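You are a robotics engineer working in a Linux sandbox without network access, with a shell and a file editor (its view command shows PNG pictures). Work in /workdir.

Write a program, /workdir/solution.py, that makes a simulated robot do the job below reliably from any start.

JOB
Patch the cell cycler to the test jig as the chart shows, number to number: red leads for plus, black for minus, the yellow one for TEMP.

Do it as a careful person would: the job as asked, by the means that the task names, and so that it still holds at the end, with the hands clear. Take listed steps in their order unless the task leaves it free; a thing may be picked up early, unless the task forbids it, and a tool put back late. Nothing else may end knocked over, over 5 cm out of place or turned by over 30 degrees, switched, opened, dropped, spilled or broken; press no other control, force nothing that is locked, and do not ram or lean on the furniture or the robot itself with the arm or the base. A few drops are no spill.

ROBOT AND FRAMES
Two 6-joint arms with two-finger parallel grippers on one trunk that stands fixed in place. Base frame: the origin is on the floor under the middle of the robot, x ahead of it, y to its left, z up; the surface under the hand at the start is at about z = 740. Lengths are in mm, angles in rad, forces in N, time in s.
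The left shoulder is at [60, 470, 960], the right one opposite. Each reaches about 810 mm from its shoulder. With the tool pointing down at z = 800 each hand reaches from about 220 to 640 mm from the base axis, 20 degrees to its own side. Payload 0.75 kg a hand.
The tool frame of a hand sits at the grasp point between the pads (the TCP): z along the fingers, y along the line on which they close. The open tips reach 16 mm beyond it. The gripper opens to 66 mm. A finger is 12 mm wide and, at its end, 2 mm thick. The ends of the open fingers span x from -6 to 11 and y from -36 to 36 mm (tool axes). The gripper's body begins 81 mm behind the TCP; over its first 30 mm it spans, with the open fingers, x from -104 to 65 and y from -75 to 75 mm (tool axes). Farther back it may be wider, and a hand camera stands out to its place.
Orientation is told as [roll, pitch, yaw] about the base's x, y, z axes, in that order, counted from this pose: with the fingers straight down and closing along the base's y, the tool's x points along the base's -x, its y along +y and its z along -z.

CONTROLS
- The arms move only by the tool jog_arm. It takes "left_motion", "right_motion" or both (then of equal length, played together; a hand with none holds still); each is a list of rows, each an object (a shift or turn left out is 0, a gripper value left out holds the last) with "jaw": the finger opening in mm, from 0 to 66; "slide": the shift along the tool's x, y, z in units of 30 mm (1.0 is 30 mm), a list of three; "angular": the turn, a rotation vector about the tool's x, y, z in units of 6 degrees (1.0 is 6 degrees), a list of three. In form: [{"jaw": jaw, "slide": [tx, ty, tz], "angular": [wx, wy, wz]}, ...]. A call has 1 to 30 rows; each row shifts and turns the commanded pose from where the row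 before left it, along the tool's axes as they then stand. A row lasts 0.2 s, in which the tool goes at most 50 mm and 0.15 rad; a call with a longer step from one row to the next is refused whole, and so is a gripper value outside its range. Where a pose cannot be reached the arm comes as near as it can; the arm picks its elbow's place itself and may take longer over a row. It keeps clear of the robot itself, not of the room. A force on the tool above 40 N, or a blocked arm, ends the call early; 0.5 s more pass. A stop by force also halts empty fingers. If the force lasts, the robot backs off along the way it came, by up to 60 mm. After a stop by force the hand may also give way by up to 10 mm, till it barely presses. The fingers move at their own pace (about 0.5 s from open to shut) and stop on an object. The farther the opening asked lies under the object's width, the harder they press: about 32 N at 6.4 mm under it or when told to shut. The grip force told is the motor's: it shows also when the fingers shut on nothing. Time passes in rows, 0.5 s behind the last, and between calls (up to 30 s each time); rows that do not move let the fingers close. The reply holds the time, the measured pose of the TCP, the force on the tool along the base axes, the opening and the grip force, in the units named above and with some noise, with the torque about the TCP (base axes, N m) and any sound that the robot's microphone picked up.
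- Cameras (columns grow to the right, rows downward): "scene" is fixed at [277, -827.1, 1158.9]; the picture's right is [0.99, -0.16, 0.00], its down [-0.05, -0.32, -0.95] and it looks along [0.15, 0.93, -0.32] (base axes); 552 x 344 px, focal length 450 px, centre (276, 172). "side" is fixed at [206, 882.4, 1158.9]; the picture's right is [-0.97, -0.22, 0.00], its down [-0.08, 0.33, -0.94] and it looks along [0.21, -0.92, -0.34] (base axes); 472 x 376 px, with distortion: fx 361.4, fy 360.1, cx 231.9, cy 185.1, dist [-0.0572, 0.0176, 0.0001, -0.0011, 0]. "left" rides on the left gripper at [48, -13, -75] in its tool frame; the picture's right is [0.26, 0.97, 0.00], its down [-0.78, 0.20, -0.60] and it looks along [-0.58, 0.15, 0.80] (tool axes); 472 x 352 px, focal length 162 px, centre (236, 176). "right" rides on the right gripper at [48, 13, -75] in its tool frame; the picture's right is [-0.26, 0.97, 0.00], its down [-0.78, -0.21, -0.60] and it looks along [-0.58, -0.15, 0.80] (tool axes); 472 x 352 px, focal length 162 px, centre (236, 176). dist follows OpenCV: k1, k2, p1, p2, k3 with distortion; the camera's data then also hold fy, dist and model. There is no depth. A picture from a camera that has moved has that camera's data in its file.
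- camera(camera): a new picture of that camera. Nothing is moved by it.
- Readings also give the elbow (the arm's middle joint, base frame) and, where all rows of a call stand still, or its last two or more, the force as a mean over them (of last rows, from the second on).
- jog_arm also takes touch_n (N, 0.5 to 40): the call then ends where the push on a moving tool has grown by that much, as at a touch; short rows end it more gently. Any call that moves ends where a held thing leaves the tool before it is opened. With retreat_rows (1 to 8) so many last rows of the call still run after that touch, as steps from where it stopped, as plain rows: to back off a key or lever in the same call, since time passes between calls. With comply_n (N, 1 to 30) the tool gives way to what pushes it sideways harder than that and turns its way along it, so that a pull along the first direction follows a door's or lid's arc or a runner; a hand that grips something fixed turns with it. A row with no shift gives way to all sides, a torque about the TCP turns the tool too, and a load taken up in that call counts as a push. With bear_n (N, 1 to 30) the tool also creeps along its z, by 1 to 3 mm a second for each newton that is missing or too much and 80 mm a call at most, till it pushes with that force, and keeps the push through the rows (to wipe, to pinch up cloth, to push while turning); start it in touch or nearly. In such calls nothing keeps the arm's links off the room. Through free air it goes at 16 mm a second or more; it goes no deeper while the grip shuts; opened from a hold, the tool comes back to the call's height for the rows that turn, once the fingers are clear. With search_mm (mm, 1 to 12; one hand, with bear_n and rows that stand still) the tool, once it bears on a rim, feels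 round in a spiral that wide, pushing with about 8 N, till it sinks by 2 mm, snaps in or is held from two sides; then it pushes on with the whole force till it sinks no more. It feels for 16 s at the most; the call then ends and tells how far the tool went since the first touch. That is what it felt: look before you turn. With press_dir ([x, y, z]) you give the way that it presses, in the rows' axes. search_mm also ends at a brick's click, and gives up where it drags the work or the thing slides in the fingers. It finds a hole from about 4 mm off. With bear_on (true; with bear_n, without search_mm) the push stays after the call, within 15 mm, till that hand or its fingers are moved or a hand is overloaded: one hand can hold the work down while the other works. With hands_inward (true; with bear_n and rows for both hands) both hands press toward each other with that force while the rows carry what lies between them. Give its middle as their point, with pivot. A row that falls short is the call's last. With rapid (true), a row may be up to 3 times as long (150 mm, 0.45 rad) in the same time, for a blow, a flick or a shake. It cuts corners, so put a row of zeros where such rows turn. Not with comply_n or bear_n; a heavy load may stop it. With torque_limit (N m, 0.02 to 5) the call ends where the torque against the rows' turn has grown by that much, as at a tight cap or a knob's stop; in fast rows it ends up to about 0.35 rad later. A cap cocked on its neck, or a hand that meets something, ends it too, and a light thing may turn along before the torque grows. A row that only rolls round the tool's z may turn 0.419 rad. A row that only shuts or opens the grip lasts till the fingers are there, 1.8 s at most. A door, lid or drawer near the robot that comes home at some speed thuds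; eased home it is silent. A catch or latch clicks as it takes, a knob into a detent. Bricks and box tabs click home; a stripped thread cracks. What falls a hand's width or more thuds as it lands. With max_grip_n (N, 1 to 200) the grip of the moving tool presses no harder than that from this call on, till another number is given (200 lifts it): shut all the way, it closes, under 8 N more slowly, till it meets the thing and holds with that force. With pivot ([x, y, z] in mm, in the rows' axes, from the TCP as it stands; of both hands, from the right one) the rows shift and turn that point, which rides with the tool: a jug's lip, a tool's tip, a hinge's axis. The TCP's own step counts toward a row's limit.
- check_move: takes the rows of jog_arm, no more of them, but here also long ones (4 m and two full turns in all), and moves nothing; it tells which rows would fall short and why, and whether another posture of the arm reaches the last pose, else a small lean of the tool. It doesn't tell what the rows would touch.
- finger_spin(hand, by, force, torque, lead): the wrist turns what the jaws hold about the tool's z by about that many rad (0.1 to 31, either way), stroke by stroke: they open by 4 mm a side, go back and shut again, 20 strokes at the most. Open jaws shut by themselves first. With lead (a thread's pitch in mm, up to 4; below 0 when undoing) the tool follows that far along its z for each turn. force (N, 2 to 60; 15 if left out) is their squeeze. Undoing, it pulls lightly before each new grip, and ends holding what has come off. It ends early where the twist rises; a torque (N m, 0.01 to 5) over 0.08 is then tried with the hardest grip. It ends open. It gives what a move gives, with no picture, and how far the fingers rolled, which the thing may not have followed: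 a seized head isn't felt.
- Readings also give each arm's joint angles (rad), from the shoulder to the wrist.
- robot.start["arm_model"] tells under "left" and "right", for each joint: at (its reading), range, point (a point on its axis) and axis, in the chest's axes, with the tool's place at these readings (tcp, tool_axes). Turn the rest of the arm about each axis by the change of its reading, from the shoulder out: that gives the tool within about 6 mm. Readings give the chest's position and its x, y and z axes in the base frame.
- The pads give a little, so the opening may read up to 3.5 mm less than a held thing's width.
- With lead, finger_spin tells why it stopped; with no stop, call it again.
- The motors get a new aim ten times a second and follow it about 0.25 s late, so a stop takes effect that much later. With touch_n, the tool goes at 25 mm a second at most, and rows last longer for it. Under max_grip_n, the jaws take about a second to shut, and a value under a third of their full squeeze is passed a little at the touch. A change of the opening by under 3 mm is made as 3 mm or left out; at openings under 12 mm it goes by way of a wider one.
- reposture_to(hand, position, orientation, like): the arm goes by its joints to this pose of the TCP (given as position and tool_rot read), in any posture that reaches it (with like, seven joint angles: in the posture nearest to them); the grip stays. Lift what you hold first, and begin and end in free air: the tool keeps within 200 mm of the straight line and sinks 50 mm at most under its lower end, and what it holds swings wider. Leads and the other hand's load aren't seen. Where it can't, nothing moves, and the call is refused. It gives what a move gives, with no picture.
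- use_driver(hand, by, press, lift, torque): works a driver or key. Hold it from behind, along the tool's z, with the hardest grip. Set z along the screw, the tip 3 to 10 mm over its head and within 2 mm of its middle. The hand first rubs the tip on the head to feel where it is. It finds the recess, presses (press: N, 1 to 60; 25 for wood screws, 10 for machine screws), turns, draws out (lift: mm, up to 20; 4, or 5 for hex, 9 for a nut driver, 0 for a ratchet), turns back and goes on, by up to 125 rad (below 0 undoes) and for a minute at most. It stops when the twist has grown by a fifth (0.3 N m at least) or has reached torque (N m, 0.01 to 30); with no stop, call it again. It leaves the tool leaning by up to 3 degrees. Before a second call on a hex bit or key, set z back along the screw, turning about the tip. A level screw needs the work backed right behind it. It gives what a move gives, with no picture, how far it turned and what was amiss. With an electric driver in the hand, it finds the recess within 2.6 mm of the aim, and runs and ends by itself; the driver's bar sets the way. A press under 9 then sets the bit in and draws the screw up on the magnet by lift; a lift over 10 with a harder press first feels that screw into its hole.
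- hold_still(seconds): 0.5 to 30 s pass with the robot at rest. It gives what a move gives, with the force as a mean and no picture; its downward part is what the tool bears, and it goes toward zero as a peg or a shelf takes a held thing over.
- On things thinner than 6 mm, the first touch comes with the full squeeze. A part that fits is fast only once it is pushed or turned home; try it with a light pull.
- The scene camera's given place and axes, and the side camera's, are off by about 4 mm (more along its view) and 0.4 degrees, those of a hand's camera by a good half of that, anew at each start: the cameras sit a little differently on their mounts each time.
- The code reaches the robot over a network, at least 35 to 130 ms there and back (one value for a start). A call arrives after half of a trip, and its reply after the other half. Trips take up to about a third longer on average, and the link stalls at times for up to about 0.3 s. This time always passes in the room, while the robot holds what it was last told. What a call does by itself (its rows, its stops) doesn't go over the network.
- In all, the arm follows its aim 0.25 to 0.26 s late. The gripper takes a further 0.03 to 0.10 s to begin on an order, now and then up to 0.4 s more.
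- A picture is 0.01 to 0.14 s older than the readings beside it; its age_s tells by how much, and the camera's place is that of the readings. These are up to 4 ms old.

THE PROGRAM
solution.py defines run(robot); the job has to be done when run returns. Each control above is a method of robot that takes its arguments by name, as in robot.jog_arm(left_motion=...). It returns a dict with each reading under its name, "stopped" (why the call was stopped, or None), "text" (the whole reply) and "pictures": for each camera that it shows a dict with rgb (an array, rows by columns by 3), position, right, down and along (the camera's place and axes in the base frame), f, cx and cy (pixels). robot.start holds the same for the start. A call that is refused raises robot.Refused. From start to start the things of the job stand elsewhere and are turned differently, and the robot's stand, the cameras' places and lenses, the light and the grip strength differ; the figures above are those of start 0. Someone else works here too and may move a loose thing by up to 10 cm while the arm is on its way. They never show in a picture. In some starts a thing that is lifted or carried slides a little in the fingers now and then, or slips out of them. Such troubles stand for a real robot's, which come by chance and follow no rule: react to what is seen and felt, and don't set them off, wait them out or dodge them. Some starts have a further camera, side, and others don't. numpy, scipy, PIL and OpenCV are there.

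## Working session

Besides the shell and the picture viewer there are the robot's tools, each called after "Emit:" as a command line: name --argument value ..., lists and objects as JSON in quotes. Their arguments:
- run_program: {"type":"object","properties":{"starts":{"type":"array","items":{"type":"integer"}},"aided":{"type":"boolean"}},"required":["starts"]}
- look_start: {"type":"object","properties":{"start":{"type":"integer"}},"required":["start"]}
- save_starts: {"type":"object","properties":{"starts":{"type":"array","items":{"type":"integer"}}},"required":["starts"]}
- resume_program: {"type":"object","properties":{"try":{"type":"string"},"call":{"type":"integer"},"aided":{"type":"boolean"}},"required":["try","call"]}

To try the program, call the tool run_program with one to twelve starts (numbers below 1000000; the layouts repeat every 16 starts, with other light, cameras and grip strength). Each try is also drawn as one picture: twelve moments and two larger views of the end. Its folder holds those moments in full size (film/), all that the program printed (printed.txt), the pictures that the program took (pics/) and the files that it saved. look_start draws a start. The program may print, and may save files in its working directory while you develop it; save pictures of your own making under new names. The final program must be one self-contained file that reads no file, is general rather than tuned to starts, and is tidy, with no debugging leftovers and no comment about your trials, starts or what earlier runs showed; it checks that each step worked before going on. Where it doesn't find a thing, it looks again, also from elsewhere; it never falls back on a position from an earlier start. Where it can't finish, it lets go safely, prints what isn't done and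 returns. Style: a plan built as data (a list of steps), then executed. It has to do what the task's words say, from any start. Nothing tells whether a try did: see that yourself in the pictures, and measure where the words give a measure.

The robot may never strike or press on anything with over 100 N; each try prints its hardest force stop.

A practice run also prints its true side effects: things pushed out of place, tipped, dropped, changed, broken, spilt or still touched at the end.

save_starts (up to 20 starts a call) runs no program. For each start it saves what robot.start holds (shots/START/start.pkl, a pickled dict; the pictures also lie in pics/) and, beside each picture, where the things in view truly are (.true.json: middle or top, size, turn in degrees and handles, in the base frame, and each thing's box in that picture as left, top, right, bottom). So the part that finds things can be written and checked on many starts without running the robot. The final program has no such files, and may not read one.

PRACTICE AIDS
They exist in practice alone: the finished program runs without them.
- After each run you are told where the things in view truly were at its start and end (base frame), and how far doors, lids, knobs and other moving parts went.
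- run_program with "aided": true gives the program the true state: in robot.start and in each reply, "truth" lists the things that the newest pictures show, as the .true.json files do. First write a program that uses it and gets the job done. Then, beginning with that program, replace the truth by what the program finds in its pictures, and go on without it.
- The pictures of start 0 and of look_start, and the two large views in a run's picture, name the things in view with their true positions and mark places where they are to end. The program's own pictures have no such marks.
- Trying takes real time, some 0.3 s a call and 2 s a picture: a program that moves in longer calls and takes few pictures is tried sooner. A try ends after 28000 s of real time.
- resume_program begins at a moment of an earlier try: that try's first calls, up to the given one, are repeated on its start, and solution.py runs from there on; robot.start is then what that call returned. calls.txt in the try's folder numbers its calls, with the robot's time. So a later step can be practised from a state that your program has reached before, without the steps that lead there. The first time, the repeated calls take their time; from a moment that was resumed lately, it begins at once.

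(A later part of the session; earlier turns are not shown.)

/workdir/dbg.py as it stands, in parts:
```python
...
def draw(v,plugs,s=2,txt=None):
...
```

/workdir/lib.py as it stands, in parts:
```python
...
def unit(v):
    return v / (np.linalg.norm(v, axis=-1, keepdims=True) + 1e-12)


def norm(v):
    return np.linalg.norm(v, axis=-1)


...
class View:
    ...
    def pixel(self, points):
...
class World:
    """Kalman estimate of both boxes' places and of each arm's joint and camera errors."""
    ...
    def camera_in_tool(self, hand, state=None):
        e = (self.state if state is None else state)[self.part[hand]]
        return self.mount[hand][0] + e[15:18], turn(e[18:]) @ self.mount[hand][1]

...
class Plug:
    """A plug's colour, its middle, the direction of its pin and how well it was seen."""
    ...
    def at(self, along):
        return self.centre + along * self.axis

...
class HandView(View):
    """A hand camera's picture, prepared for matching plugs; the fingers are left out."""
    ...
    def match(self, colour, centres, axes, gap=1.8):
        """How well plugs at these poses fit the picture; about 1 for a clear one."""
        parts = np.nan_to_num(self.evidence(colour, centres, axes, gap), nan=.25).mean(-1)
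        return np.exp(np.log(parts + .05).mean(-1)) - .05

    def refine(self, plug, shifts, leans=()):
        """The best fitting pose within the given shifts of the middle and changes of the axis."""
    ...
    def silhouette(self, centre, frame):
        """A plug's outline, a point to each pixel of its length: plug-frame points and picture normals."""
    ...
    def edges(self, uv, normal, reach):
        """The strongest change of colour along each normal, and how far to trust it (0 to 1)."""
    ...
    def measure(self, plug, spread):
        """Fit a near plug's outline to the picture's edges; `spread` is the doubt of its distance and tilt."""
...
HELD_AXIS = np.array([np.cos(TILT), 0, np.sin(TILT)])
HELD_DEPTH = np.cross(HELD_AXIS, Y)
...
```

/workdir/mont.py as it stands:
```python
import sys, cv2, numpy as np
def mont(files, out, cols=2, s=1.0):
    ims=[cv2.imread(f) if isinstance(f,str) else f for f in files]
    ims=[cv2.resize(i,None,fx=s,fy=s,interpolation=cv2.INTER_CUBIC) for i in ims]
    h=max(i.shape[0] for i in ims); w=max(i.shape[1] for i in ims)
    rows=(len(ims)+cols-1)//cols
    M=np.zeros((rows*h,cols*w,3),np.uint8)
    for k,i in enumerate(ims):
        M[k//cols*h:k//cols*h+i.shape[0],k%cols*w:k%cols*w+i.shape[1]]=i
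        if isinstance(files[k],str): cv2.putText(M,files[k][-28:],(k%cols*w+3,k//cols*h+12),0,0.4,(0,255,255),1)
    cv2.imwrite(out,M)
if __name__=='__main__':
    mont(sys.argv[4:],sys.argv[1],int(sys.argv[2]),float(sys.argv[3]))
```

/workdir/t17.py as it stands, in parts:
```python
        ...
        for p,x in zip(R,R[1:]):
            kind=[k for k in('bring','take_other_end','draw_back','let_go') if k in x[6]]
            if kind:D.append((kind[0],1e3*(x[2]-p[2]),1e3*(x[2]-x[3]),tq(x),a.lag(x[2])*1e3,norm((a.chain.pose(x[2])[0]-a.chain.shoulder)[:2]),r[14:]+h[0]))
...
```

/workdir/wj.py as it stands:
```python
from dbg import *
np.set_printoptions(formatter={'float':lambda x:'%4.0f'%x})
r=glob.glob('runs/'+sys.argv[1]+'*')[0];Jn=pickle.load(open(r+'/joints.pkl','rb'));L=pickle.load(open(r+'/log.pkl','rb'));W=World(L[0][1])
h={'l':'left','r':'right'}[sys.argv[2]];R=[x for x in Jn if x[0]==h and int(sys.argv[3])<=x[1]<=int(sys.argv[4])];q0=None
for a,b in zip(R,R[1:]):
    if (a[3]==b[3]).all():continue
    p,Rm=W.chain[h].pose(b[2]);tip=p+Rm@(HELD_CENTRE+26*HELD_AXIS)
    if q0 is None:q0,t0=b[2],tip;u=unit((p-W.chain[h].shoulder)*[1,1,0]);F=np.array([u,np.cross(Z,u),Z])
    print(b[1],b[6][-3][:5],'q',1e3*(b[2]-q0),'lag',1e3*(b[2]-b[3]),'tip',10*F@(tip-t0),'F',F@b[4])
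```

```bash
cd /workdir && python wj.py 031_start15 r 274 284; for r in runs/031*; do grep -B3 -A1 settle $r/printed.txt | tr -d '[]' | awk -v r=$r '/follow/{c=$2} /settle/{d=sqrt($3*$3+$4*$4+$5*$5); n[$2-c]++; if(d>2.55)print r,$0} END{for(k in n)printf "%s:%d ",k,n[k]; print ""}'; done
```

```text
276 move q [   0    0    0    0    0    0] lag [  -2    9    6    7   -7   -0] tip [   0    0    0] F [  -5   -2    0]
278 move q [ -44   43  -67   18  -33  -56] lag [   4   13    4   -2    5    9] tip [ 183 -142  -17] F [  -6   -1    0]
280 settl q [ -46   43  -69   24  -31  -65] lag [   6   49  -12    4    7   -0] tip [ 181 -155  -16] F [   7    1   -2]
281 settl q [ -48   38  -58   23  -34  -65] lag [   5   51   -9    4    5    0] tip [ 153 -169  -31] F [   7    2   -3]
282 settl q [ -50   34  -66   16  -37  -54] lag [   4   50   10   -4    2   11] tip [ 189 -166   27] F [   0   -1   -3]
283 settl q [ -48   41  -56   24  -41  -63] lag [  -3    8   -5    4   -2    1] tip [ 153 -151  -56] F [   0    1    2]
0:2 1:5 2:1 4:1 
0:3 1:3 2:3 
1:4 2:4 3:1 4:1 
0:1 1:4 2:3 4:1 
0:4 1:2 2:2 3:1 4:1 
runs/031_start15   settle 283 1.5 0.4 5.4
runs/031_start15   settle 554  1.4 -2.1  2.4
1:4 3:2 4:5 
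runs/031_start3   settle 170  1.5 -0.4  2.2
0:1 1:2 2:5 4:1 
runs/031_start5   settle 505  0.   2.1 -2.6
0:2 1:4 2:1 3:1 4:1 
0:1 1:5 2:3 4:1 
runs/031_start9   settle 110 -0.4 -1.5 -2.1
1:4 2:3 3:1 4:1 
```

```bash
cd /workdir && cat > t18.py <<'E'
from dbg import *
np.set_printoptions(precision=1,suppress=True,linewidth=200)
def h(p):return np.array([p.centre@HELD_AXIS,p.centre[1],p.centre@HELD_DEPTH,p.axis[1]*57,p.axis@HELD_DEPTH*57,100*p.score])
R=[];ims=[]
for run in sorted(glob.glob('runs/031*')):
    L=pickle.load(open(run+'/log.pkl','rb'));W=World(L[0][1])
    for i,(tag,o) in enumerate(L):
        if tag!='cam' or o['where']!='check_grip':continue
        W.state=o['state'];c=W.camera_in_tool(o['hand']);v=HandView(o['pic'],c,c,o['width']);hp=Plug(**o['held'])
        a=v.measure(v.refine(hp,[4*hp.axis,3*Y],.03*Y),(1.5,.1))
        hp=Plug(hp.colour,hp.centre*[1,0,1],unit(hp.axis*[1,0,1]))
        b=v.measure(v.refine(hp,[6*hp.axis,.5*Y]),(1.5,.1))
        R.append([h(a),h(b)])
        if abs(h(a)-h(b))[:3].max()>1 or b.score<.6 or abs(h(b)[3])>2:
            print(run[14:],i,o['hand'][0],hp.colour[0],h(a),h(b));ims.append(draw(v,[b],5)[450:950,980:1380])
print(np.percentile(np.array(R)[:,1],[0,2,50,98,100],axis=0));mont(ims[:12],'v/m.png',6,.7)
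E
python t18.py
```

```text
10 239 l r [11.3  0.1  4.4 -0.3 -0.1 79.8] [13.9 -1.  -1.8 -1.  -2.8 88.3]
10 495 l b [ 9.5  0.3  9.   1.2  7.8 64.5] [ 8.  -0.5  7.4 -2.6 -7.  55.9]
10 496 r b [ 10.    0.1   0.    0.6 -12.2  73.6] [ 9.9 -0.4  3.9 -0.1 -7.  70.7]
11 113 l r [ 9.2 -0.   9.  -0.9 -2.5 75.4] [11.6 -0.3  5.9 -0.6 -1.5 75.8]
11 247 r r [ 8.6 -0.6 10.5 -0.1 -3.2 77.2] [ 8.7  0.4  9.7  3.  -8.2 81.1]
11 361 r b [10.  -1.9  4.  -4.3  1.3 74.8] [ 9.9 -0.3  3.4  0.2 -1.8 76.7]
11 468 r b [11.2 -1.8  2.5 -3.9 -2.6 78.1] [11.2 -0.4  2.3 -0.4 -1.2 79.7]
11 526 l b [ 8.2 -1.1  6.5 -3.5 -9.9 66. ] [ 8.1  0.3  9.3  0.1 -1.1 64.7]
11 527 r b [13.  -0.4  2.7 -2.1  0.  84.5] [13.  -0.4  2.7 -2.1  0.1 83.1]
12 52 r r [10.6  0.7 -1.2  1.1 -4.9 86.3] [10.  -0.1  3.9  0.3 -0.4 79.8]
12 178 l r [ 7.4  0.   8.  -0.5 -1.8 77. ] [ 7.4 -0.1  6.9 -0.9 -5.3 79.1]
12 262 l r [11.2  0.1  3.8  0.5 -0.  81.5] [13.5 -0.4 -0.5  0.9  3.5 88. ]
12 669 r b [ 9.8 -0.1  8.3 -0.1  0.1 58.5] [ 9.8 -0.1  8.2 -0.1  0.2 55.8]
14 437 l b [11.5  0.3  3.3  0.4 -5.4 86.3] [11.3 -0.   2.2 -0.1 -3.4 87.9]
15 56 l r [ 9.2 -0.1  6.5 -0.3 -4.1 85.2] [ 9.3  0.   7.8  0.2 -0.5 85.3]
15 571 r b [12.  -1.5  5.6 -2.  -2.6 69.5] [13.  -0.1  5.8  1.6  0.9 70.8]
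15 609 r b [10.3 -1.7  3.8 -6.2  3.4 58.5] [ 5.6  0.3  5.2 -0.7 -9.7 66.9]
15 643 r b [ 11.3  -3.    2.7 -10.8   1.2  61.2] [14.   0.3  2.4  1.   4.1 31.5]
3 250 l r [10.4 -0.4 -0.2 -0.1  1.1 90.4] [11.2 -0.   2.5 -0.1  0.2 89.9]
3 612 r b [ 9.8 -0.1  8.4 -0.3  2.6 72.3] [14.1  0.4  8.4 -1.1 -1.1 70.1]
5 233 r r [ 8.2 -0.5  9.1 -0.8 -2.4 83.5] [ 8.  -0.2  7.9 -0.6 -0.6 78.5]
8 699 r b [13.1  0.5 -0.7  0.6 -1.2 73.2] [12.6 -0.1  3.6  0.4  0.3 71.6]
[[  4.8  -1.   -1.8  -2.6 -10.2  31.5]
 [  7.   -0.4   2.2  -1.   -7.2  62.6]
 [ 10.   -0.    5.6  -0.1  -0.9  81.2]
 [ 13.2   0.3   9.8   0.9   4.5  92.9]
 [ 14.1   0.6  12.5   3.    6.7  96.9]]
```

View /workdir/v/m.png

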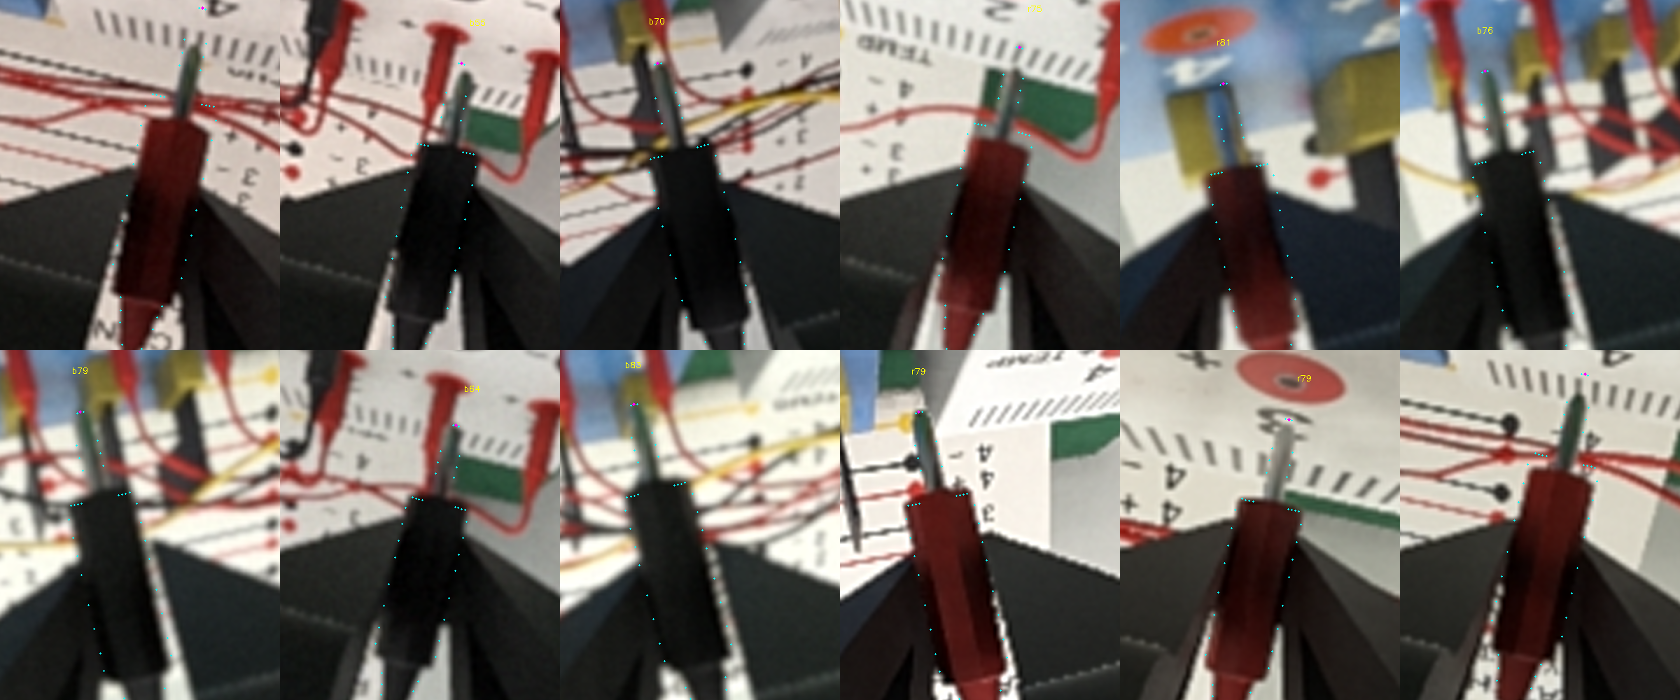

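```bash
cd /workdir && cat > t18.py <<'E'
from dbg import *
np.set_printoptions(precision=1,suppress=True,linewidth=200)
def h(p):return np.array([p.centre@HELD_AXIS,p.centre[1],p.centre@HELD_DEPTH,p.axis[1]*57,p.axis@HELD_DEPTH*57,100*p.score])
def fit(v,p):
    side=unit(np.cross(p.centre-v.p,p.axis));fr=np.array([p.axis,side,np.cross(p.axis,side)])
    pts,n=v.silhouette(p.centre,fr);uv=v.pixel(p.centre+pts@fr);f,t=v.edges(uv,n,1.5);r=((uv-f)*n).sum(1)
    d=unit(v.pixel(p.at(5))-v.pixel(p.centre));w=((pts[:,0]<-17)|(pts[:,0]>12))*(1+2*abs(n@d))
    return (w*t*np.exp(-(r/.6)**2)).sum()/w.sum()
R=[];ims=[]
for run in sorted(glob.glob('runs/031*')):
    L=pickle.load(open(run+'/log.pkl','rb'));W=World(L[0][1]);first={}
    for i,(tag,o) in enumerate(L):
        if tag=='cam' and o['where'] in('pick','take_other_end'):first.pop(o['hand'],0)
        if tag!='cam' or o['where']!='check_grip':continue
        near=o['hand'] in first
        W.state=o['state'];c=W.camera_in_tool(o['hand']);v=HandView(o['pic'],c,c,o['width']);hp=first.setdefault(o['hand'],Plug(**o['held']))
        C=[v.measure(Plug(hp.colour,hp.at(s),hp.axis),(1.2,.1)) for s in (-6,-4,-2.5,-1,.5,2,4)]
        for p in C:p.score=fit(v,p)
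        b=max(C,key=lambda p:p.score-.015*norm(p.centre-hp.centre))
        m=v.match(b.colour,b.centre[None],b.axis[None])[0]
        R.append(np.r_[h(b)[:5]-h(hp)[:5],100*b.score,100*m,near])
        if abs(h(hp)-h(b))[:3].max()>2.2 or b.score<.33 or abs(h(b)[3])>2 or abs(h(b)[4])>8:
            print(run[14:],i,o['hand'][0],hp.colour[0],int(near),h(hp)[[0,2]],h(b),round(m,2));ims.append(draw(v,[b],5)[450:1000,980:1380])
R=np.array(R)
for n in (0,1):print(np.percentile(R[R[:,-1]==n],[0,2,16,50,84,98,100],axis=0))
mont(ims[:12],'v/m.png',6,.7)
E
python t18.py
```

```text
10 304 l y 0 [10.5  8.3] [ 9.6 -0.2  5.9  1.2  6.  55.6] 0.81
10 495 l b 0 [8.8 8.3] [ 7.9 -0.6  6.9 -2.8 -8.1 55.5] 0.54
11 114 r r 0 [9.8 3. ] [ 10.3   0.3   1.4   3.5 -10.5  34.8] 0.79
11 238 r r 0 [9.  8.3] [  8.6  -0.4   8.4   0.8 -11.3  50.2] 0.76
11 247 r r 1 [9.  8.3] [ 8.5  0.6  8.6  2.9 -7.3 38. ] 0.63
11 379 l b 1 [9.3 8.3] [ 7.7  0.1  7.8  0.6 -5.  33. ] 0.68
11 429 l b 1 [9.3 8.3] [ 6.6  0.3  7.9 -0.3 -2.9 51.7] 0.75
11 527 r b 0 [11.7  2.7] [13.  -0.4  2.8 -2.1 -0.  48.6] 0.83
13 559 l b 0 [11.4  3.1] [10.9  0.1  9.6 -0.  -0.  55.4] 0.74
13 563 l b 1 [11.4  3.1] [ 10.7  -0.6   6.3  -2.2 -12.1  46.8] 0.75
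15 443 r b 1 [9.1 3.8] [ 7.6 -0.1  6.8  0.1 -4.8 62.1] 0.63
15 609 r b 1 [9.1 8.3] [  6.   -0.    6.6   0.  -11.8  53.4] 0.68
15 643 r b 1 [9.1 8.3] [ 1.8 -1.1  9.8 -1.4  4.7 45.2] 0.38
15 695 r b 1 [10.2  4.1] [10.7 -0.2  4.6  0.1 -8.2 58.4] 0.72
3 507 l b 0 [5.1 8.3] [ 7.2 -0.2 10.9  0.3  1.3 51.9] 0.72
3 511 l b 1 [5.1 8.3] [ 7.1 -0.2 11.3 -0.2 -2.6 62.4] 0.82
8 49 l r 0 [11.3  8.3] [10.6 -0.  12.2 -0.2 -1.8 62.3] 0.84
8 53 l r 1 [11.3  8.3] [10.7  0.  11.3  0.6  1.2 63.7] 0.87
9 502 l b 0 [8.7 8.3] [10.9  0.1  9.2  0.2 -2.6 56.8] 0.73
9 506 l b 1 [8.7 8.3] [11.   0.1  9.6  0.1 -1.2 61. ] 0.74
[[ -1.9  -0.6  -2.4  -2.8 -11.6  34.8  54.    0. ]
 [ -1.3  -0.4  -1.4  -1.1  -5.6  45.1  64.    0. ]
 [ -0.9  -0.2  -0.6  -0.5  -1.7  53.2  70.7   0. ]
 [ -0.1  -0.1  -0.   -0.1  -0.3  60.2  78.2   0. ]
 [  0.4   0.1   0.5   0.2   1.1  67.1  87.9   0. ]
 [  1.3   0.3   1.5   1.1   5.8  73.3  91.5   0. ]
 [  2.2   0.6   6.5   3.5   7.2  76.6  97.1   0. ]]
[[ -7.3  -1.1  -1.9  -2.2 -12.3  33.   38.3   1. ]
 [ -1.5  -0.4  -1.5  -1.3  -6.3  44.3  59.7   1. ]
 [ -0.9  -0.2  -0.6  -0.5  -3.3  54.   70.4   1. ]
 [ -0.1  -0.    0.1  -0.1  -1.1  62.8  79.9   1. ]
 [  0.5   0.1   0.8   0.2   0.3  69.   86.6   1. ]
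 [  1.4   0.3   1.7   0.7   3.3  77.6  91.    1. ]
 [  2.3   0.6   3.1   2.9   5.7  81.2  93.6   1. ]]
```

```bash
cd /workdir && wc -l src/*.py && cat src/10_geom.py src/20_world.py
```

```text
  137 src/10_geom.py
  287 src/20_world.py
  236 src/30_plugs.py
  209 src/40_arms.py
  364 src/50_job.py
   36 src/60_plan.py
 1269 total
from collections import Counter
from contextlib import suppress

import numpy as np
import cv2
from scipy.spatial.transform import Rotation

# ---------------------------------------------------------------- geometry

HANDS = ('left', 'right')
X, Y, Z = np.eye(3)
TOOL_DOWN = np.diag([-1., 1., -1.])
TOOL_IN_WRIST = np.array([[0., 0, 1], [0, 1, 0], [-1, 0, 0]])
UPPER_ARM = np.array([60., 0, 300])
FOREARM, HAND_LENGTH = 300., 199.7
SIDE = {'left': -1, 'right': 1}
deg = np.radians


def turn(vector):
    return cv2.Rodrigues(np.asarray(vector, float))[0]


def turn_vector(R):
    return Rotation.from_matrix(R).as_rotvec()


def unit(v):
    return v / (np.linalg.norm(v, axis=-1, keepdims=True) + 1e-12)


def norm(v):
    return np.linalg.norm(v, axis=-1)


def wrap(angle):
    return (angle + np.pi) % (2 * np.pi) - np.pi


def heading(yaw):
    return np.array([np.cos(yaw), np.sin(yaw), 0.])


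class Chain:
    """Kinematics of one arm, with six joint angles from the shoulder out."""

    def __init__(self, hand, start):
        model = start['arm_model'][hand]
        self.sign = SIDE[hand]
        self.shoulder = np.round(start['chest position']) + model['point'][1]
        self.low, self.high = np.delete(model['range'], 2, axis=0).T

    def pose(self, q):
        R = turn(self.sign * q[0] * Z) @ turn(q[1] * Y)
        p = self.shoulder + R @ UPPER_ARM
        R = R @ turn((q[2] - np.pi / 2) * Y)
        p = p + FOREARM * R[:, 0]
        R = R @ turn(self.sign * q[3] * X) @ turn(q[4] * Y) @ turn(self.sign * q[5] * X)
        return p + HAND_LENGTH * R[:, 0], R @ TOOL_IN_WRIST

    def joints(self, p, R, near=None):
        """Angles for a pose, the wrist bent as in `near`; out of reach the elbow is straight."""
        w = p - HAND_LENGTH * R[:, 2] - self.shoulder
        upper, crank = norm(UPPER_ARM), np.arctan2(UPPER_ARM[0], UPPER_ARM[2])
        bend = np.arccos(np.clip((w @ w - upper ** 2 - FOREARM ** 2) / (2 * upper * FOREARM), -1, 1))
        swing = np.arctan2(w[1], w[0])
        lean = (np.arctan2(norm(w[:2]), w[2])
                - np.arctan2(FOREARM * np.sin(bend), upper + FOREARM * np.cos(bend)))
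        M = (turn(swing * Z) @ turn((lean + bend - np.pi / 2) * Y)).T @ R @ TOOL_IN_WRIST.T
        q = np.array([self.sign * swing, lean - crank, bend + crank,
                      self.sign * np.arctan2(M[1, 0], -M[2, 0]), np.arccos(np.clip(M[0, 0], -1, 1)),
                      self.sign * np.arctan2(M[0, 1], M[0, 2])])
        other = np.r_[q[:3], wrap(q[3] + np.pi), -q[4], wrap(q[5] + np.pi)]
        return other if near is not None and norm(other - near) < norm(q - near) else q

    def jacobian(self, q, point=np.zeros(3)):
        """Shift of a tool-frame point (rows 0-2) and turn of the tool (rows 3-5) per joint."""
        p, R = self.pose(q)
        moved = [self.pose(q + step) for step in 1e-5 * np.eye(6)]
        return np.array([np.r_[a + B @ point - p - R @ point, turn_vector(B @ R.T)] for a, B in moved]).T / 1e-5


class View:
    """A picture and the pose of the camera that took it; pixel centres are whole numbers."""

    def __init__(self, picture, pose=None):
        self.picture = picture
        self.rgb = np.asarray(picture['rgb'], np.float32)
        self.focal = np.array([picture['f'], picture.get('fy', picture['f'])])
        self.centre = np.array([picture['cx'], picture['cy']]) - .5
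        self.dist = picture.get('dist')
        self.p, self.R = pose or (np.array(picture['position'], float),
                                  np.array([picture[k] for k in ('right', 'down', 'along')], float).T)

    def depth(self, points):
        return (points - self.p) @ self.R[:, 2]

    def pixel(self, points):
        c = (points - self.p) @ self.R
        xy = c[..., :2] / np.maximum(c[..., 2:], 1.)
        if self.dist is not None:
            k1, k2, p1, p2, k3 = self.dist
            x, y = xy[..., 0], xy[..., 1]
            r = x * x + y * y
            gain = 1 + k1 * r + k2 * r ** 2 + k3 * r ** 3
            xy = np.stack([x * gain + 2 * p1 * x * y + p2 * (r + 2 * x * x),
                           y * gain + p1 * (r + 2 * y * y) + 2 * p2 * x * y], -1)
        return xy * self.focal + self.centre

    def ray(self, uv):
        xy = (np.asarray(uv, float) - self.centre) / self.focal
        return unit(np.concatenate([xy, np.ones_like(xy[..., :1])], -1) @ self.R.T)

    def on_level(self, uv, z):
        ray = self.ray(uv)
        return self.p + ray * (z - self.p[2]) / ray[..., 2:]


def robust_step(r, J, prior, away, widths, trust=1.):
    """Least-squares step that discounts outliers, and the information matrix behind it."""
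    step = np.zeros(len(away))
    for width in widths:
        weight = trust / (1 + ((r + J @ step) / width) ** 2) ** 2
        information = prior + J.T * weight @ J
        step = -np.linalg.solve(information, prior @ away + J.T * weight @ r)
    return step, information


def sample(image, uv):
    """Bilinear values of an image at pixels of any shape; NaN outside."""
    count = uv[..., 0].size
    grid = np.zeros((count // 512 + 1, 512, 2), np.float32)
    grid.reshape(-1, 2)[:count] = np.clip(uv, -9, 9999).reshape(-1, 2)
    values = cv2.remap(image, grid, None, cv2.INTER_LINEAR, borderValue=(np.nan,) * 4)
    return values.reshape(-1, *image.shape[2:])[:count].reshape(uv.shape[:-1] + image.shape[2:])


# ---------------------------------------------------------------- boxes and calibration

TABLE = 740.
BOXES = ('cycler', 'jig')
BOX_TOP = {'cycler': TABLE + 67.5, 'jig': TABLE + 42.5}
BOX_OUTLINE = {'cycler': ((-51, -142), (109, 98)), 'jig': ((-51, -142), (169, 98))}
SOCKETS = {f'{n}{pole}': (x, 115. - 46 * n) for pole, x in (('+', 21.), ('-', -21.)) for n in (1, 2, 3, 4)}
SOCKETS['TEMP'] = (-1., -115.)
PATTERN = np.array([complex(*xy) for xy in SOCKETS.values()])
SOCKET_RADIUS = 10.35
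COLOUR = {name: {'+': 'red', '-': 'black'}.get(name[-1], 'yellow') for name in SOCKETS}
ALL_SOCKETS = [(box, name) for box in BOXES for name in SOCKETS]
RING = np.array([heading(a) for a in np.arange(32) * np.pi / 16])

# Outline of the finger nearer to the hand's camera, and of the other: tool x, outward from the pad, tool z.
FINGER_EDGES = np.array([[(-22.1, 5.65, -44.14), (-.85, -.16, 15.76), (8.72, .35, 17.33), (16.65, 18.4, -23.08)],
                         [(-22.91, 6.23, -43.65), (-1.05, 0, 15.61), (8.81, .41, 16.31), (15.96, 15.32, -18.74)]])


def round_spots(rgb):
    """Colour and pixel of every red, yellow or dark elliptic spot."""
    r, g, b = np.moveaxis(rgb, -1, 0)
    value = rgb.max(-1)
    masks = {'red': (r > 1.35 * g) & (r > 1.2 * b) & (r > 60) & (g < 1.5 * b + 10),
             'yellow': (r > 1.3 * b) & (g > 1.2 * b) & (r > .9 * g) & (r > 80) & (r < 1.6 * g),
             'black': value < .62 * cv2.morphologyEx(value, cv2.MORPH_CLOSE, np.ones((31, 31)))}
    spots = []
    for colour, mask in masks.items():
        outlines, tree = cv2.findContours(mask.astype(np.uint8), cv2.RETR_CCOMP, cv2.CHAIN_APPROX_NONE)
        for k, outline in enumerate(outlines):
            if tree[0][k][3] < 0 and len(outline) >= 16:
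                centre, axes, _ = cv2.fitEllipse(outline)
                if min(axes) > max(5, .4 * max(axes)) and abs(
                        cv2.contourArea(outline) / (np.pi / 4 * axes[0] * axes[1]) - 1) < .08:
                    spots.append((colour, np.array(centre)))
    return spots


def rising_edges(image, uv, normal, reach):
    """Near each pixel, where the image brightens most along a normal, and whether it clearly does."""
    steps = np.arange(-reach - 1, reach + 1.01, .25)
    values = sample(image, uv[..., None, :] + steps[:, None] * normal[..., None, :])
    rise, steps = np.nan_to_num(values[..., 6:] - values[..., :-6]), steps[3:-3]
    peak, top = rise.argmax(-1), rise.max(-1)
    weight = np.maximum(rise - .5 * top[..., None], 0) * (abs(steps - steps[peak][..., None]) < 1.6)
    shift = weight @ steps / (weight.sum(-1) + 1e-9)
    return (uv + shift[..., None] * normal,
            np.isfinite(values).all(-1) & (top > 18) & (peak > 1) & (peak < len(steps) - 2))


def socket_edges(view, centres, reach):
    """Points on the sockets' rims: socket, place on the rim, pixel and outward normal."""
    rim = view.pixel(centres[:, None] + SOCKET_RADIUS * RING)
    spoke = rim - view.pixel(centres)[:, None]
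    tangent = np.roll(rim, -1, 1) - np.roll(rim, 1, 1)
    normal = unit(tangent[..., ::-1] * [1, -1])
    normal *= np.sign((spoke * normal).sum(-1, keepdims=True))
    uv, valid = rising_edges(view.rgb[..., 2], rim, normal, reach)
    valid &= ((view.depth(centres) > 30) & (norm(spoke).min(1) > 2.2))[:, None]
    return *np.nonzero(valid), uv[valid], normal[valid]


def rim_contrast(view, centres):
    """How clearly the picture shows a socket round each of these points (0 to 1)."""
    inner, outer = (sample(view.rgb[..., 2], view.pixel(centres[..., None, :] + radius * RING[::2]))
                    for radius in (SOCKET_RADIUS - 2.5, SOCKET_RADIUS + 2.5))
    return np.maximum(np.nan_to_num(np.clip((outer - inner) / (outer + 20) * 3, -1, 1)).mean(-1), 0) ** 2


def finger_outline(hand, opening, onward=0.):
    """Tool-frame points along the straight edges of both fingers."""
    spacing = np.linspace(.03, .95, 20), np.linspace(.2, .8, 6), np.linspace(.08, .95, 14)
    corners = (FINGER_EDGES + opening / 2 * Y) * [[[1, SIDE[hand], 1]], [[1, -SIDE[hand], 1]]]
    return np.concatenate([a + np.c_[u + onward] * (b - a)
                           for line in corners for a, b, u in zip(line, line[1:], spacing)])


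class World:
    """Kalman estimate of both boxes' places and of each arm's joint and camera errors."""

    ARM_SPREAD = np.r_[.02, .02, .02, .06, .06, .08,        # joint offsets
                       .002, .003, .003, .008, .008, .01,   # joint play, new after every long move
                       3., 3., 3.,                          # offset of the position reading
                       1.6, 1.6, 2.2, .005, .005, .005]     # camera mount
    BOX_SPREAD = np.array([60., 60., .3])

    def __init__(self, start):
        self.chain = {hand: Chain(hand, start) for hand in HANDS}
        self.mount = {}
        for hand in HANDS:
            tool = Rotation.from_euler('xyz', start[hand + '_tool_rot']).as_matrix() @ TOOL_DOWN
            self.mount[hand] = (np.array([47.65, 12.65 * SIDE[hand], -75.]),
                                turn(turn_vector(tool.T @ View(start['pictures'][hand]).R)))
        self.part = {'cycler': np.arange(3), 'jig': np.arange(3, 6),
                     'left': np.arange(6, 27), 'right': np.arange(27, 48)}
        self.state = np.zeros(48)
        self.cov = np.diag(np.r_[self.BOX_SPREAD, self.BOX_SPREAD, self.ARM_SPREAD, self.ARM_SPREAD] ** 2)
        self.found = set()

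    def tool(self, hand, q, state=None):
        """True pose of the tool at read joint angles."""
        e = (self.state if state is None else state)[self.part[hand]]
        p, R = self.chain[hand].pose(q + e[:6] + e[6:12])
        return p + e[12:15], R

    def joints(self, hand, p, R, near=None):
        """Joint readings at which the tool truly has this pose."""
        e = self.state[self.part[hand]]
        return self.chain[hand].joints(p - e[12:15], R, near) - e[:6] - e[6:12]

    def camera_in_tool(self, hand, state=None):
        e = (self.state if state is None else state)[self.part[hand]]
        return self.mount[hand][0] + e[15:18], turn(e[18:]) @ self.mount[hand][1]

    def camera(self, hand, q, state=None):
        p, R = self.tool(hand, q, state)
        offset, axes = self.camera_in_tool(hand, state)
        return p + R @ offset, R @ axes

    def box(self, box, state=None):
        x, y, yaw = (self.state if state is None else state)[self.part[box]]
        return np.array([x, y, BOX_TOP[box]]), turn(yaw * Z)

    def socket(self, box, name):
        p, R = self.box(box)
        return p + R[:, :2] @ SOCKETS[name]

    def sockets(self, state=None):
        local = np.array(list(SOCKETS.values()))
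        return np.concatenate([p + local @ R[:, :2].T for p, R in (self.box(b, state) for b in BOXES)])

    def beside_boxes(self, points):
        """Which points lie clear of both boxes, seen from above."""
        clear = np.ones(len(points), bool)
        for box, (low, high) in BOX_OUTLINE.items():
            p, R = self.box(box)
            local = (points - p) @ R[:, :2]
            clear &= ~((local > low) & (local < high)).all(1)
        return clear

    def on_table(self, points):
        return (points[:, 0] > 190) & (points[:, 1] < 360) & self.beside_boxes(points)

    def loosen(self, hand, travel):
        """The joints' play is known the less the farther they have moved."""
        play = self.part[hand][6:12]
        keep = np.exp(-travel / .25)
        self.state[play] *= keep
        self.cov[play] *= keep
        self.cov[:, play] *= keep
        self.cov[play, play] += (1 - keep ** 2) * self.ARM_SPREAD[6:12] ** 2

    def jostle(self, box, amount=1):
        """A box that was touched may have shifted a little."""
        self.cov[self.part[box], self.part[box]] += (amount * np.array([1.5, 1.5, .012])) ** 2

    def solve(self, hand, misfit, state=None, rounds=4):
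        """Robust iterated Kalman step for residuals given in standard deviations."""
        used = np.r_[np.arange(6), self.part[hand]]
        state = (self.state if state is None else state).copy()
        prior = np.linalg.inv(self.cov)
        for _ in range(rounds):
            r = misfit(state)
            J = np.zeros((len(r), len(state)))
            for k in used:
                nudged = state.copy()
                nudged[k] += 1e-5
                J[:, k] = (misfit(nudged) - r) / 1e-5
            step, information = robust_step(r, J, prior, state - self.state, (20, 8, 4, 2, 1, 1, 1))
            state += step
        return state, np.linalg.inv(information)

    def fit_mount(self, hand, view, opening):
        """Find how the camera sits on the hand from the outline of the open fingers."""
        points, grey = finger_outline(hand, opening), view.rgb.mean(-1)
        view.p, view.R = self.camera_in_tool(hand)
        uv = view.pixel(points).reshape(2, -1, 2)
        normal = unit(view.pixel(finger_outline(hand, opening, .01)) - view.pixel(points))[:, ::-1] * [1, -1]
        normal *= np.sign((normal * (uv - uv.mean(1, keepdims=True)).reshape(-1, 2)).sum(1, keepdims=True))
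        shifted = view.pixel(points - np.mgrid[-6:7., -6:7., -7:8.].reshape(3, -1).T[:, None])
        inner, outer = (sample(np.log(grey + 10), shifted + side * normal) for side in (-2, 2))
        uv, state = shifted[np.nan_to_num(np.clip(outer - inner, -.5, .5)).sum(1).argmax()], self.state

        def outline(s):
            view.p, view.R = self.camera_in_tool(hand, s)
            return view.pixel(points)

        for reach in (4., 2.5):
            found, valid = rising_edges(grey, uv, normal, reach)
            state, cov = self.solve(hand, lambda s: ((outline(s) - found) * normal).sum(1)[valid] / .6, state, 2)
            uv = outline(state)
        if (valid & (abs(((uv - found) * normal).sum(1)) < .6)).mean() > .6:
            self.state, self.cov = state, cov

    def find_boxes(self, hand, q, view):
        """Match the socket pattern to the round spots of a picture; returns the boxes seen."""
        spots = round_spots(view.rgb)
        if len(spots) < 5:
            return []
        uv = np.array([s[1] for s in spots])
        alike = np.array([[COLOUR[name] == s[0] for s in spots] for name in SOCKETS])
        index, pixels, seen = [], [], []
        for b, box in enumerate(BOXES):
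            places = view.on_level(uv, BOX_TOP[box])
            around = np.nan_to_num(sample(view.rgb, view.pixel(places[:, None] + 14 * RING)))
            r, g, bl = np.median(around, axis=1).T
            fits = alike & (view.ray(uv)[:, 2] < -.2) & ((bl > 1.3 * r) == (box == 'jig')) & (g < 1.25 * bl)
            w = places[:, 0] + 1j * places[:, 1]
            pairs, best = np.argwhere(fits), (0,)
            for i, m in pairs:
                for j, n in pairs[pairs[:, 0] > i]:
                    spin = (w[n] - w[m]) / (PATTERN[j] - PATTERN[i])
                    if abs(abs(spin) - 1) < .2 and spin.real > 0:
                        origin = w[m] - spin * PATTERN[i]
                        gap = np.where(fits, abs((origin + spin * PATTERN)[:, None] - w), 99)
                        score = np.maximum(0, 1 - (gap.min(1) / 9) ** 2).sum()
                        if score > best[0]:
                            best = (score, origin, spin, gap)
            if best[0] < 4.5:
                continue
            _, origin, spin, gap = best
            hit = np.flatnonzero(gap.min(1) < 9)
            if 8 not in hit and len(set(hit % 4)) < 4:
                continue
            part, place = self.part[box], np.array([origin.real, origin.imag, np.angle(spin)])
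            if box not in self.found:
                self.state[part] = place
                self.cov[part], self.cov[:, part] = 0, 0
                self.cov[part, part] = self.BOX_SPREAD ** 2
                self.found.add(box)
            seen.append(box)
            index += list(9 * b + hit)
            pixels += list(uv[gap.argmin(1)[hit]])

        def misfit(state, spread):
            view.p, view.R = self.camera(hand, q, state)
            return (view.pixel(self.sockets(state)[index]) - pixels).ravel() / spread

        if seen:
            rough, _ = self.solve(hand, lambda s: misfit(s, 6.))
            self.state, self.cov = self.solve(hand, lambda s: misfit(s, 1.5), rough)
            view.p, view.R = self.camera(hand, q)
        return seen

    def best_shift(self, view):
        """The shift of the camera, by up to a centimetre, that lays the sockets best on the picture."""
        centres = self.sockets()
        centres = centres[(view.depth(centres) > 30) & np.isfinite(sample(view.rgb[..., 2], view.pixel(centres)))]
        centres = centres[np.argsort(norm(centres - view.p))[:6]]
        shifts = np.mgrid[-10:11:2., -10:11:2., -8:9:1.].reshape(3, -1).T
        return shifts[(rim_contrast(view, centres - shifts[:, None]).sum(1) - norm(shifts) / 60).argmax()]

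    def search_box(self, box, view):
        """Take a box to stand where its sockets show best, within a hand's width of its last place."""
        part = self.part[box]
        rims = rim_contrast(view, self.box(box)[0] + np.mgrid[-240:241:2., -240:241:2., :1].T[0])
        changes = np.mgrid[-110:111:2.5, -110:111:2.5, -.6:.6:.025].reshape(3, -1).T
        places = np.c_[changes @ [1, 1j, 0]] + np.c_[np.exp(1j * (self.state[part[2]] + changes[:, 2]))] * PATTERN
        self.state[part] += changes[sample(rims, np.dstack([places.real, places.imag]) / 2 + 120).sum(1).argmax()]
        self.jostle(box, 3)

    def track(self, hand, q, view):
        """Refine the estimate on the sockets' rims; returns the share of each rim that fits."""
        self.cov[np.arange(6), np.arange(6)] += np.tile([.1, .1, .0005], 2) ** 2
        shown, state, cov = np.zeros(len(ALL_SOCKETS)), self.state, self.cov
        view.p = view.p + self.best_shift(view)
        for reach in (3.5, 2.):
            socket, place, uv, normal = socket_edges(view, self.sockets(state), reach)
            if len(socket) < 25:
                shown[:] = 0
                break

            def misfit(s):
                view.p, view.R = self.camera(hand, q, s)
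                rim = self.sockets(s)[socket] + SOCKET_RADIUS * RING[place]
                return ((view.pixel(rim) - uv) * normal).sum(1) / .9

            state, cov = self.solve(hand, misfit, state, rounds=2)
            shown = np.bincount(socket[abs(misfit(state)) < .8], minlength=len(shown)) / len(RING)
        if (shown > .55).sum() >= 2 or shown.max() > .7:
            self.state, self.cov = state, cov
        else:
            shown[:] = 0
        view.p, view.R = self.camera(hand, q)
        return dict(zip(ALL_SOCKETS, shown))
```

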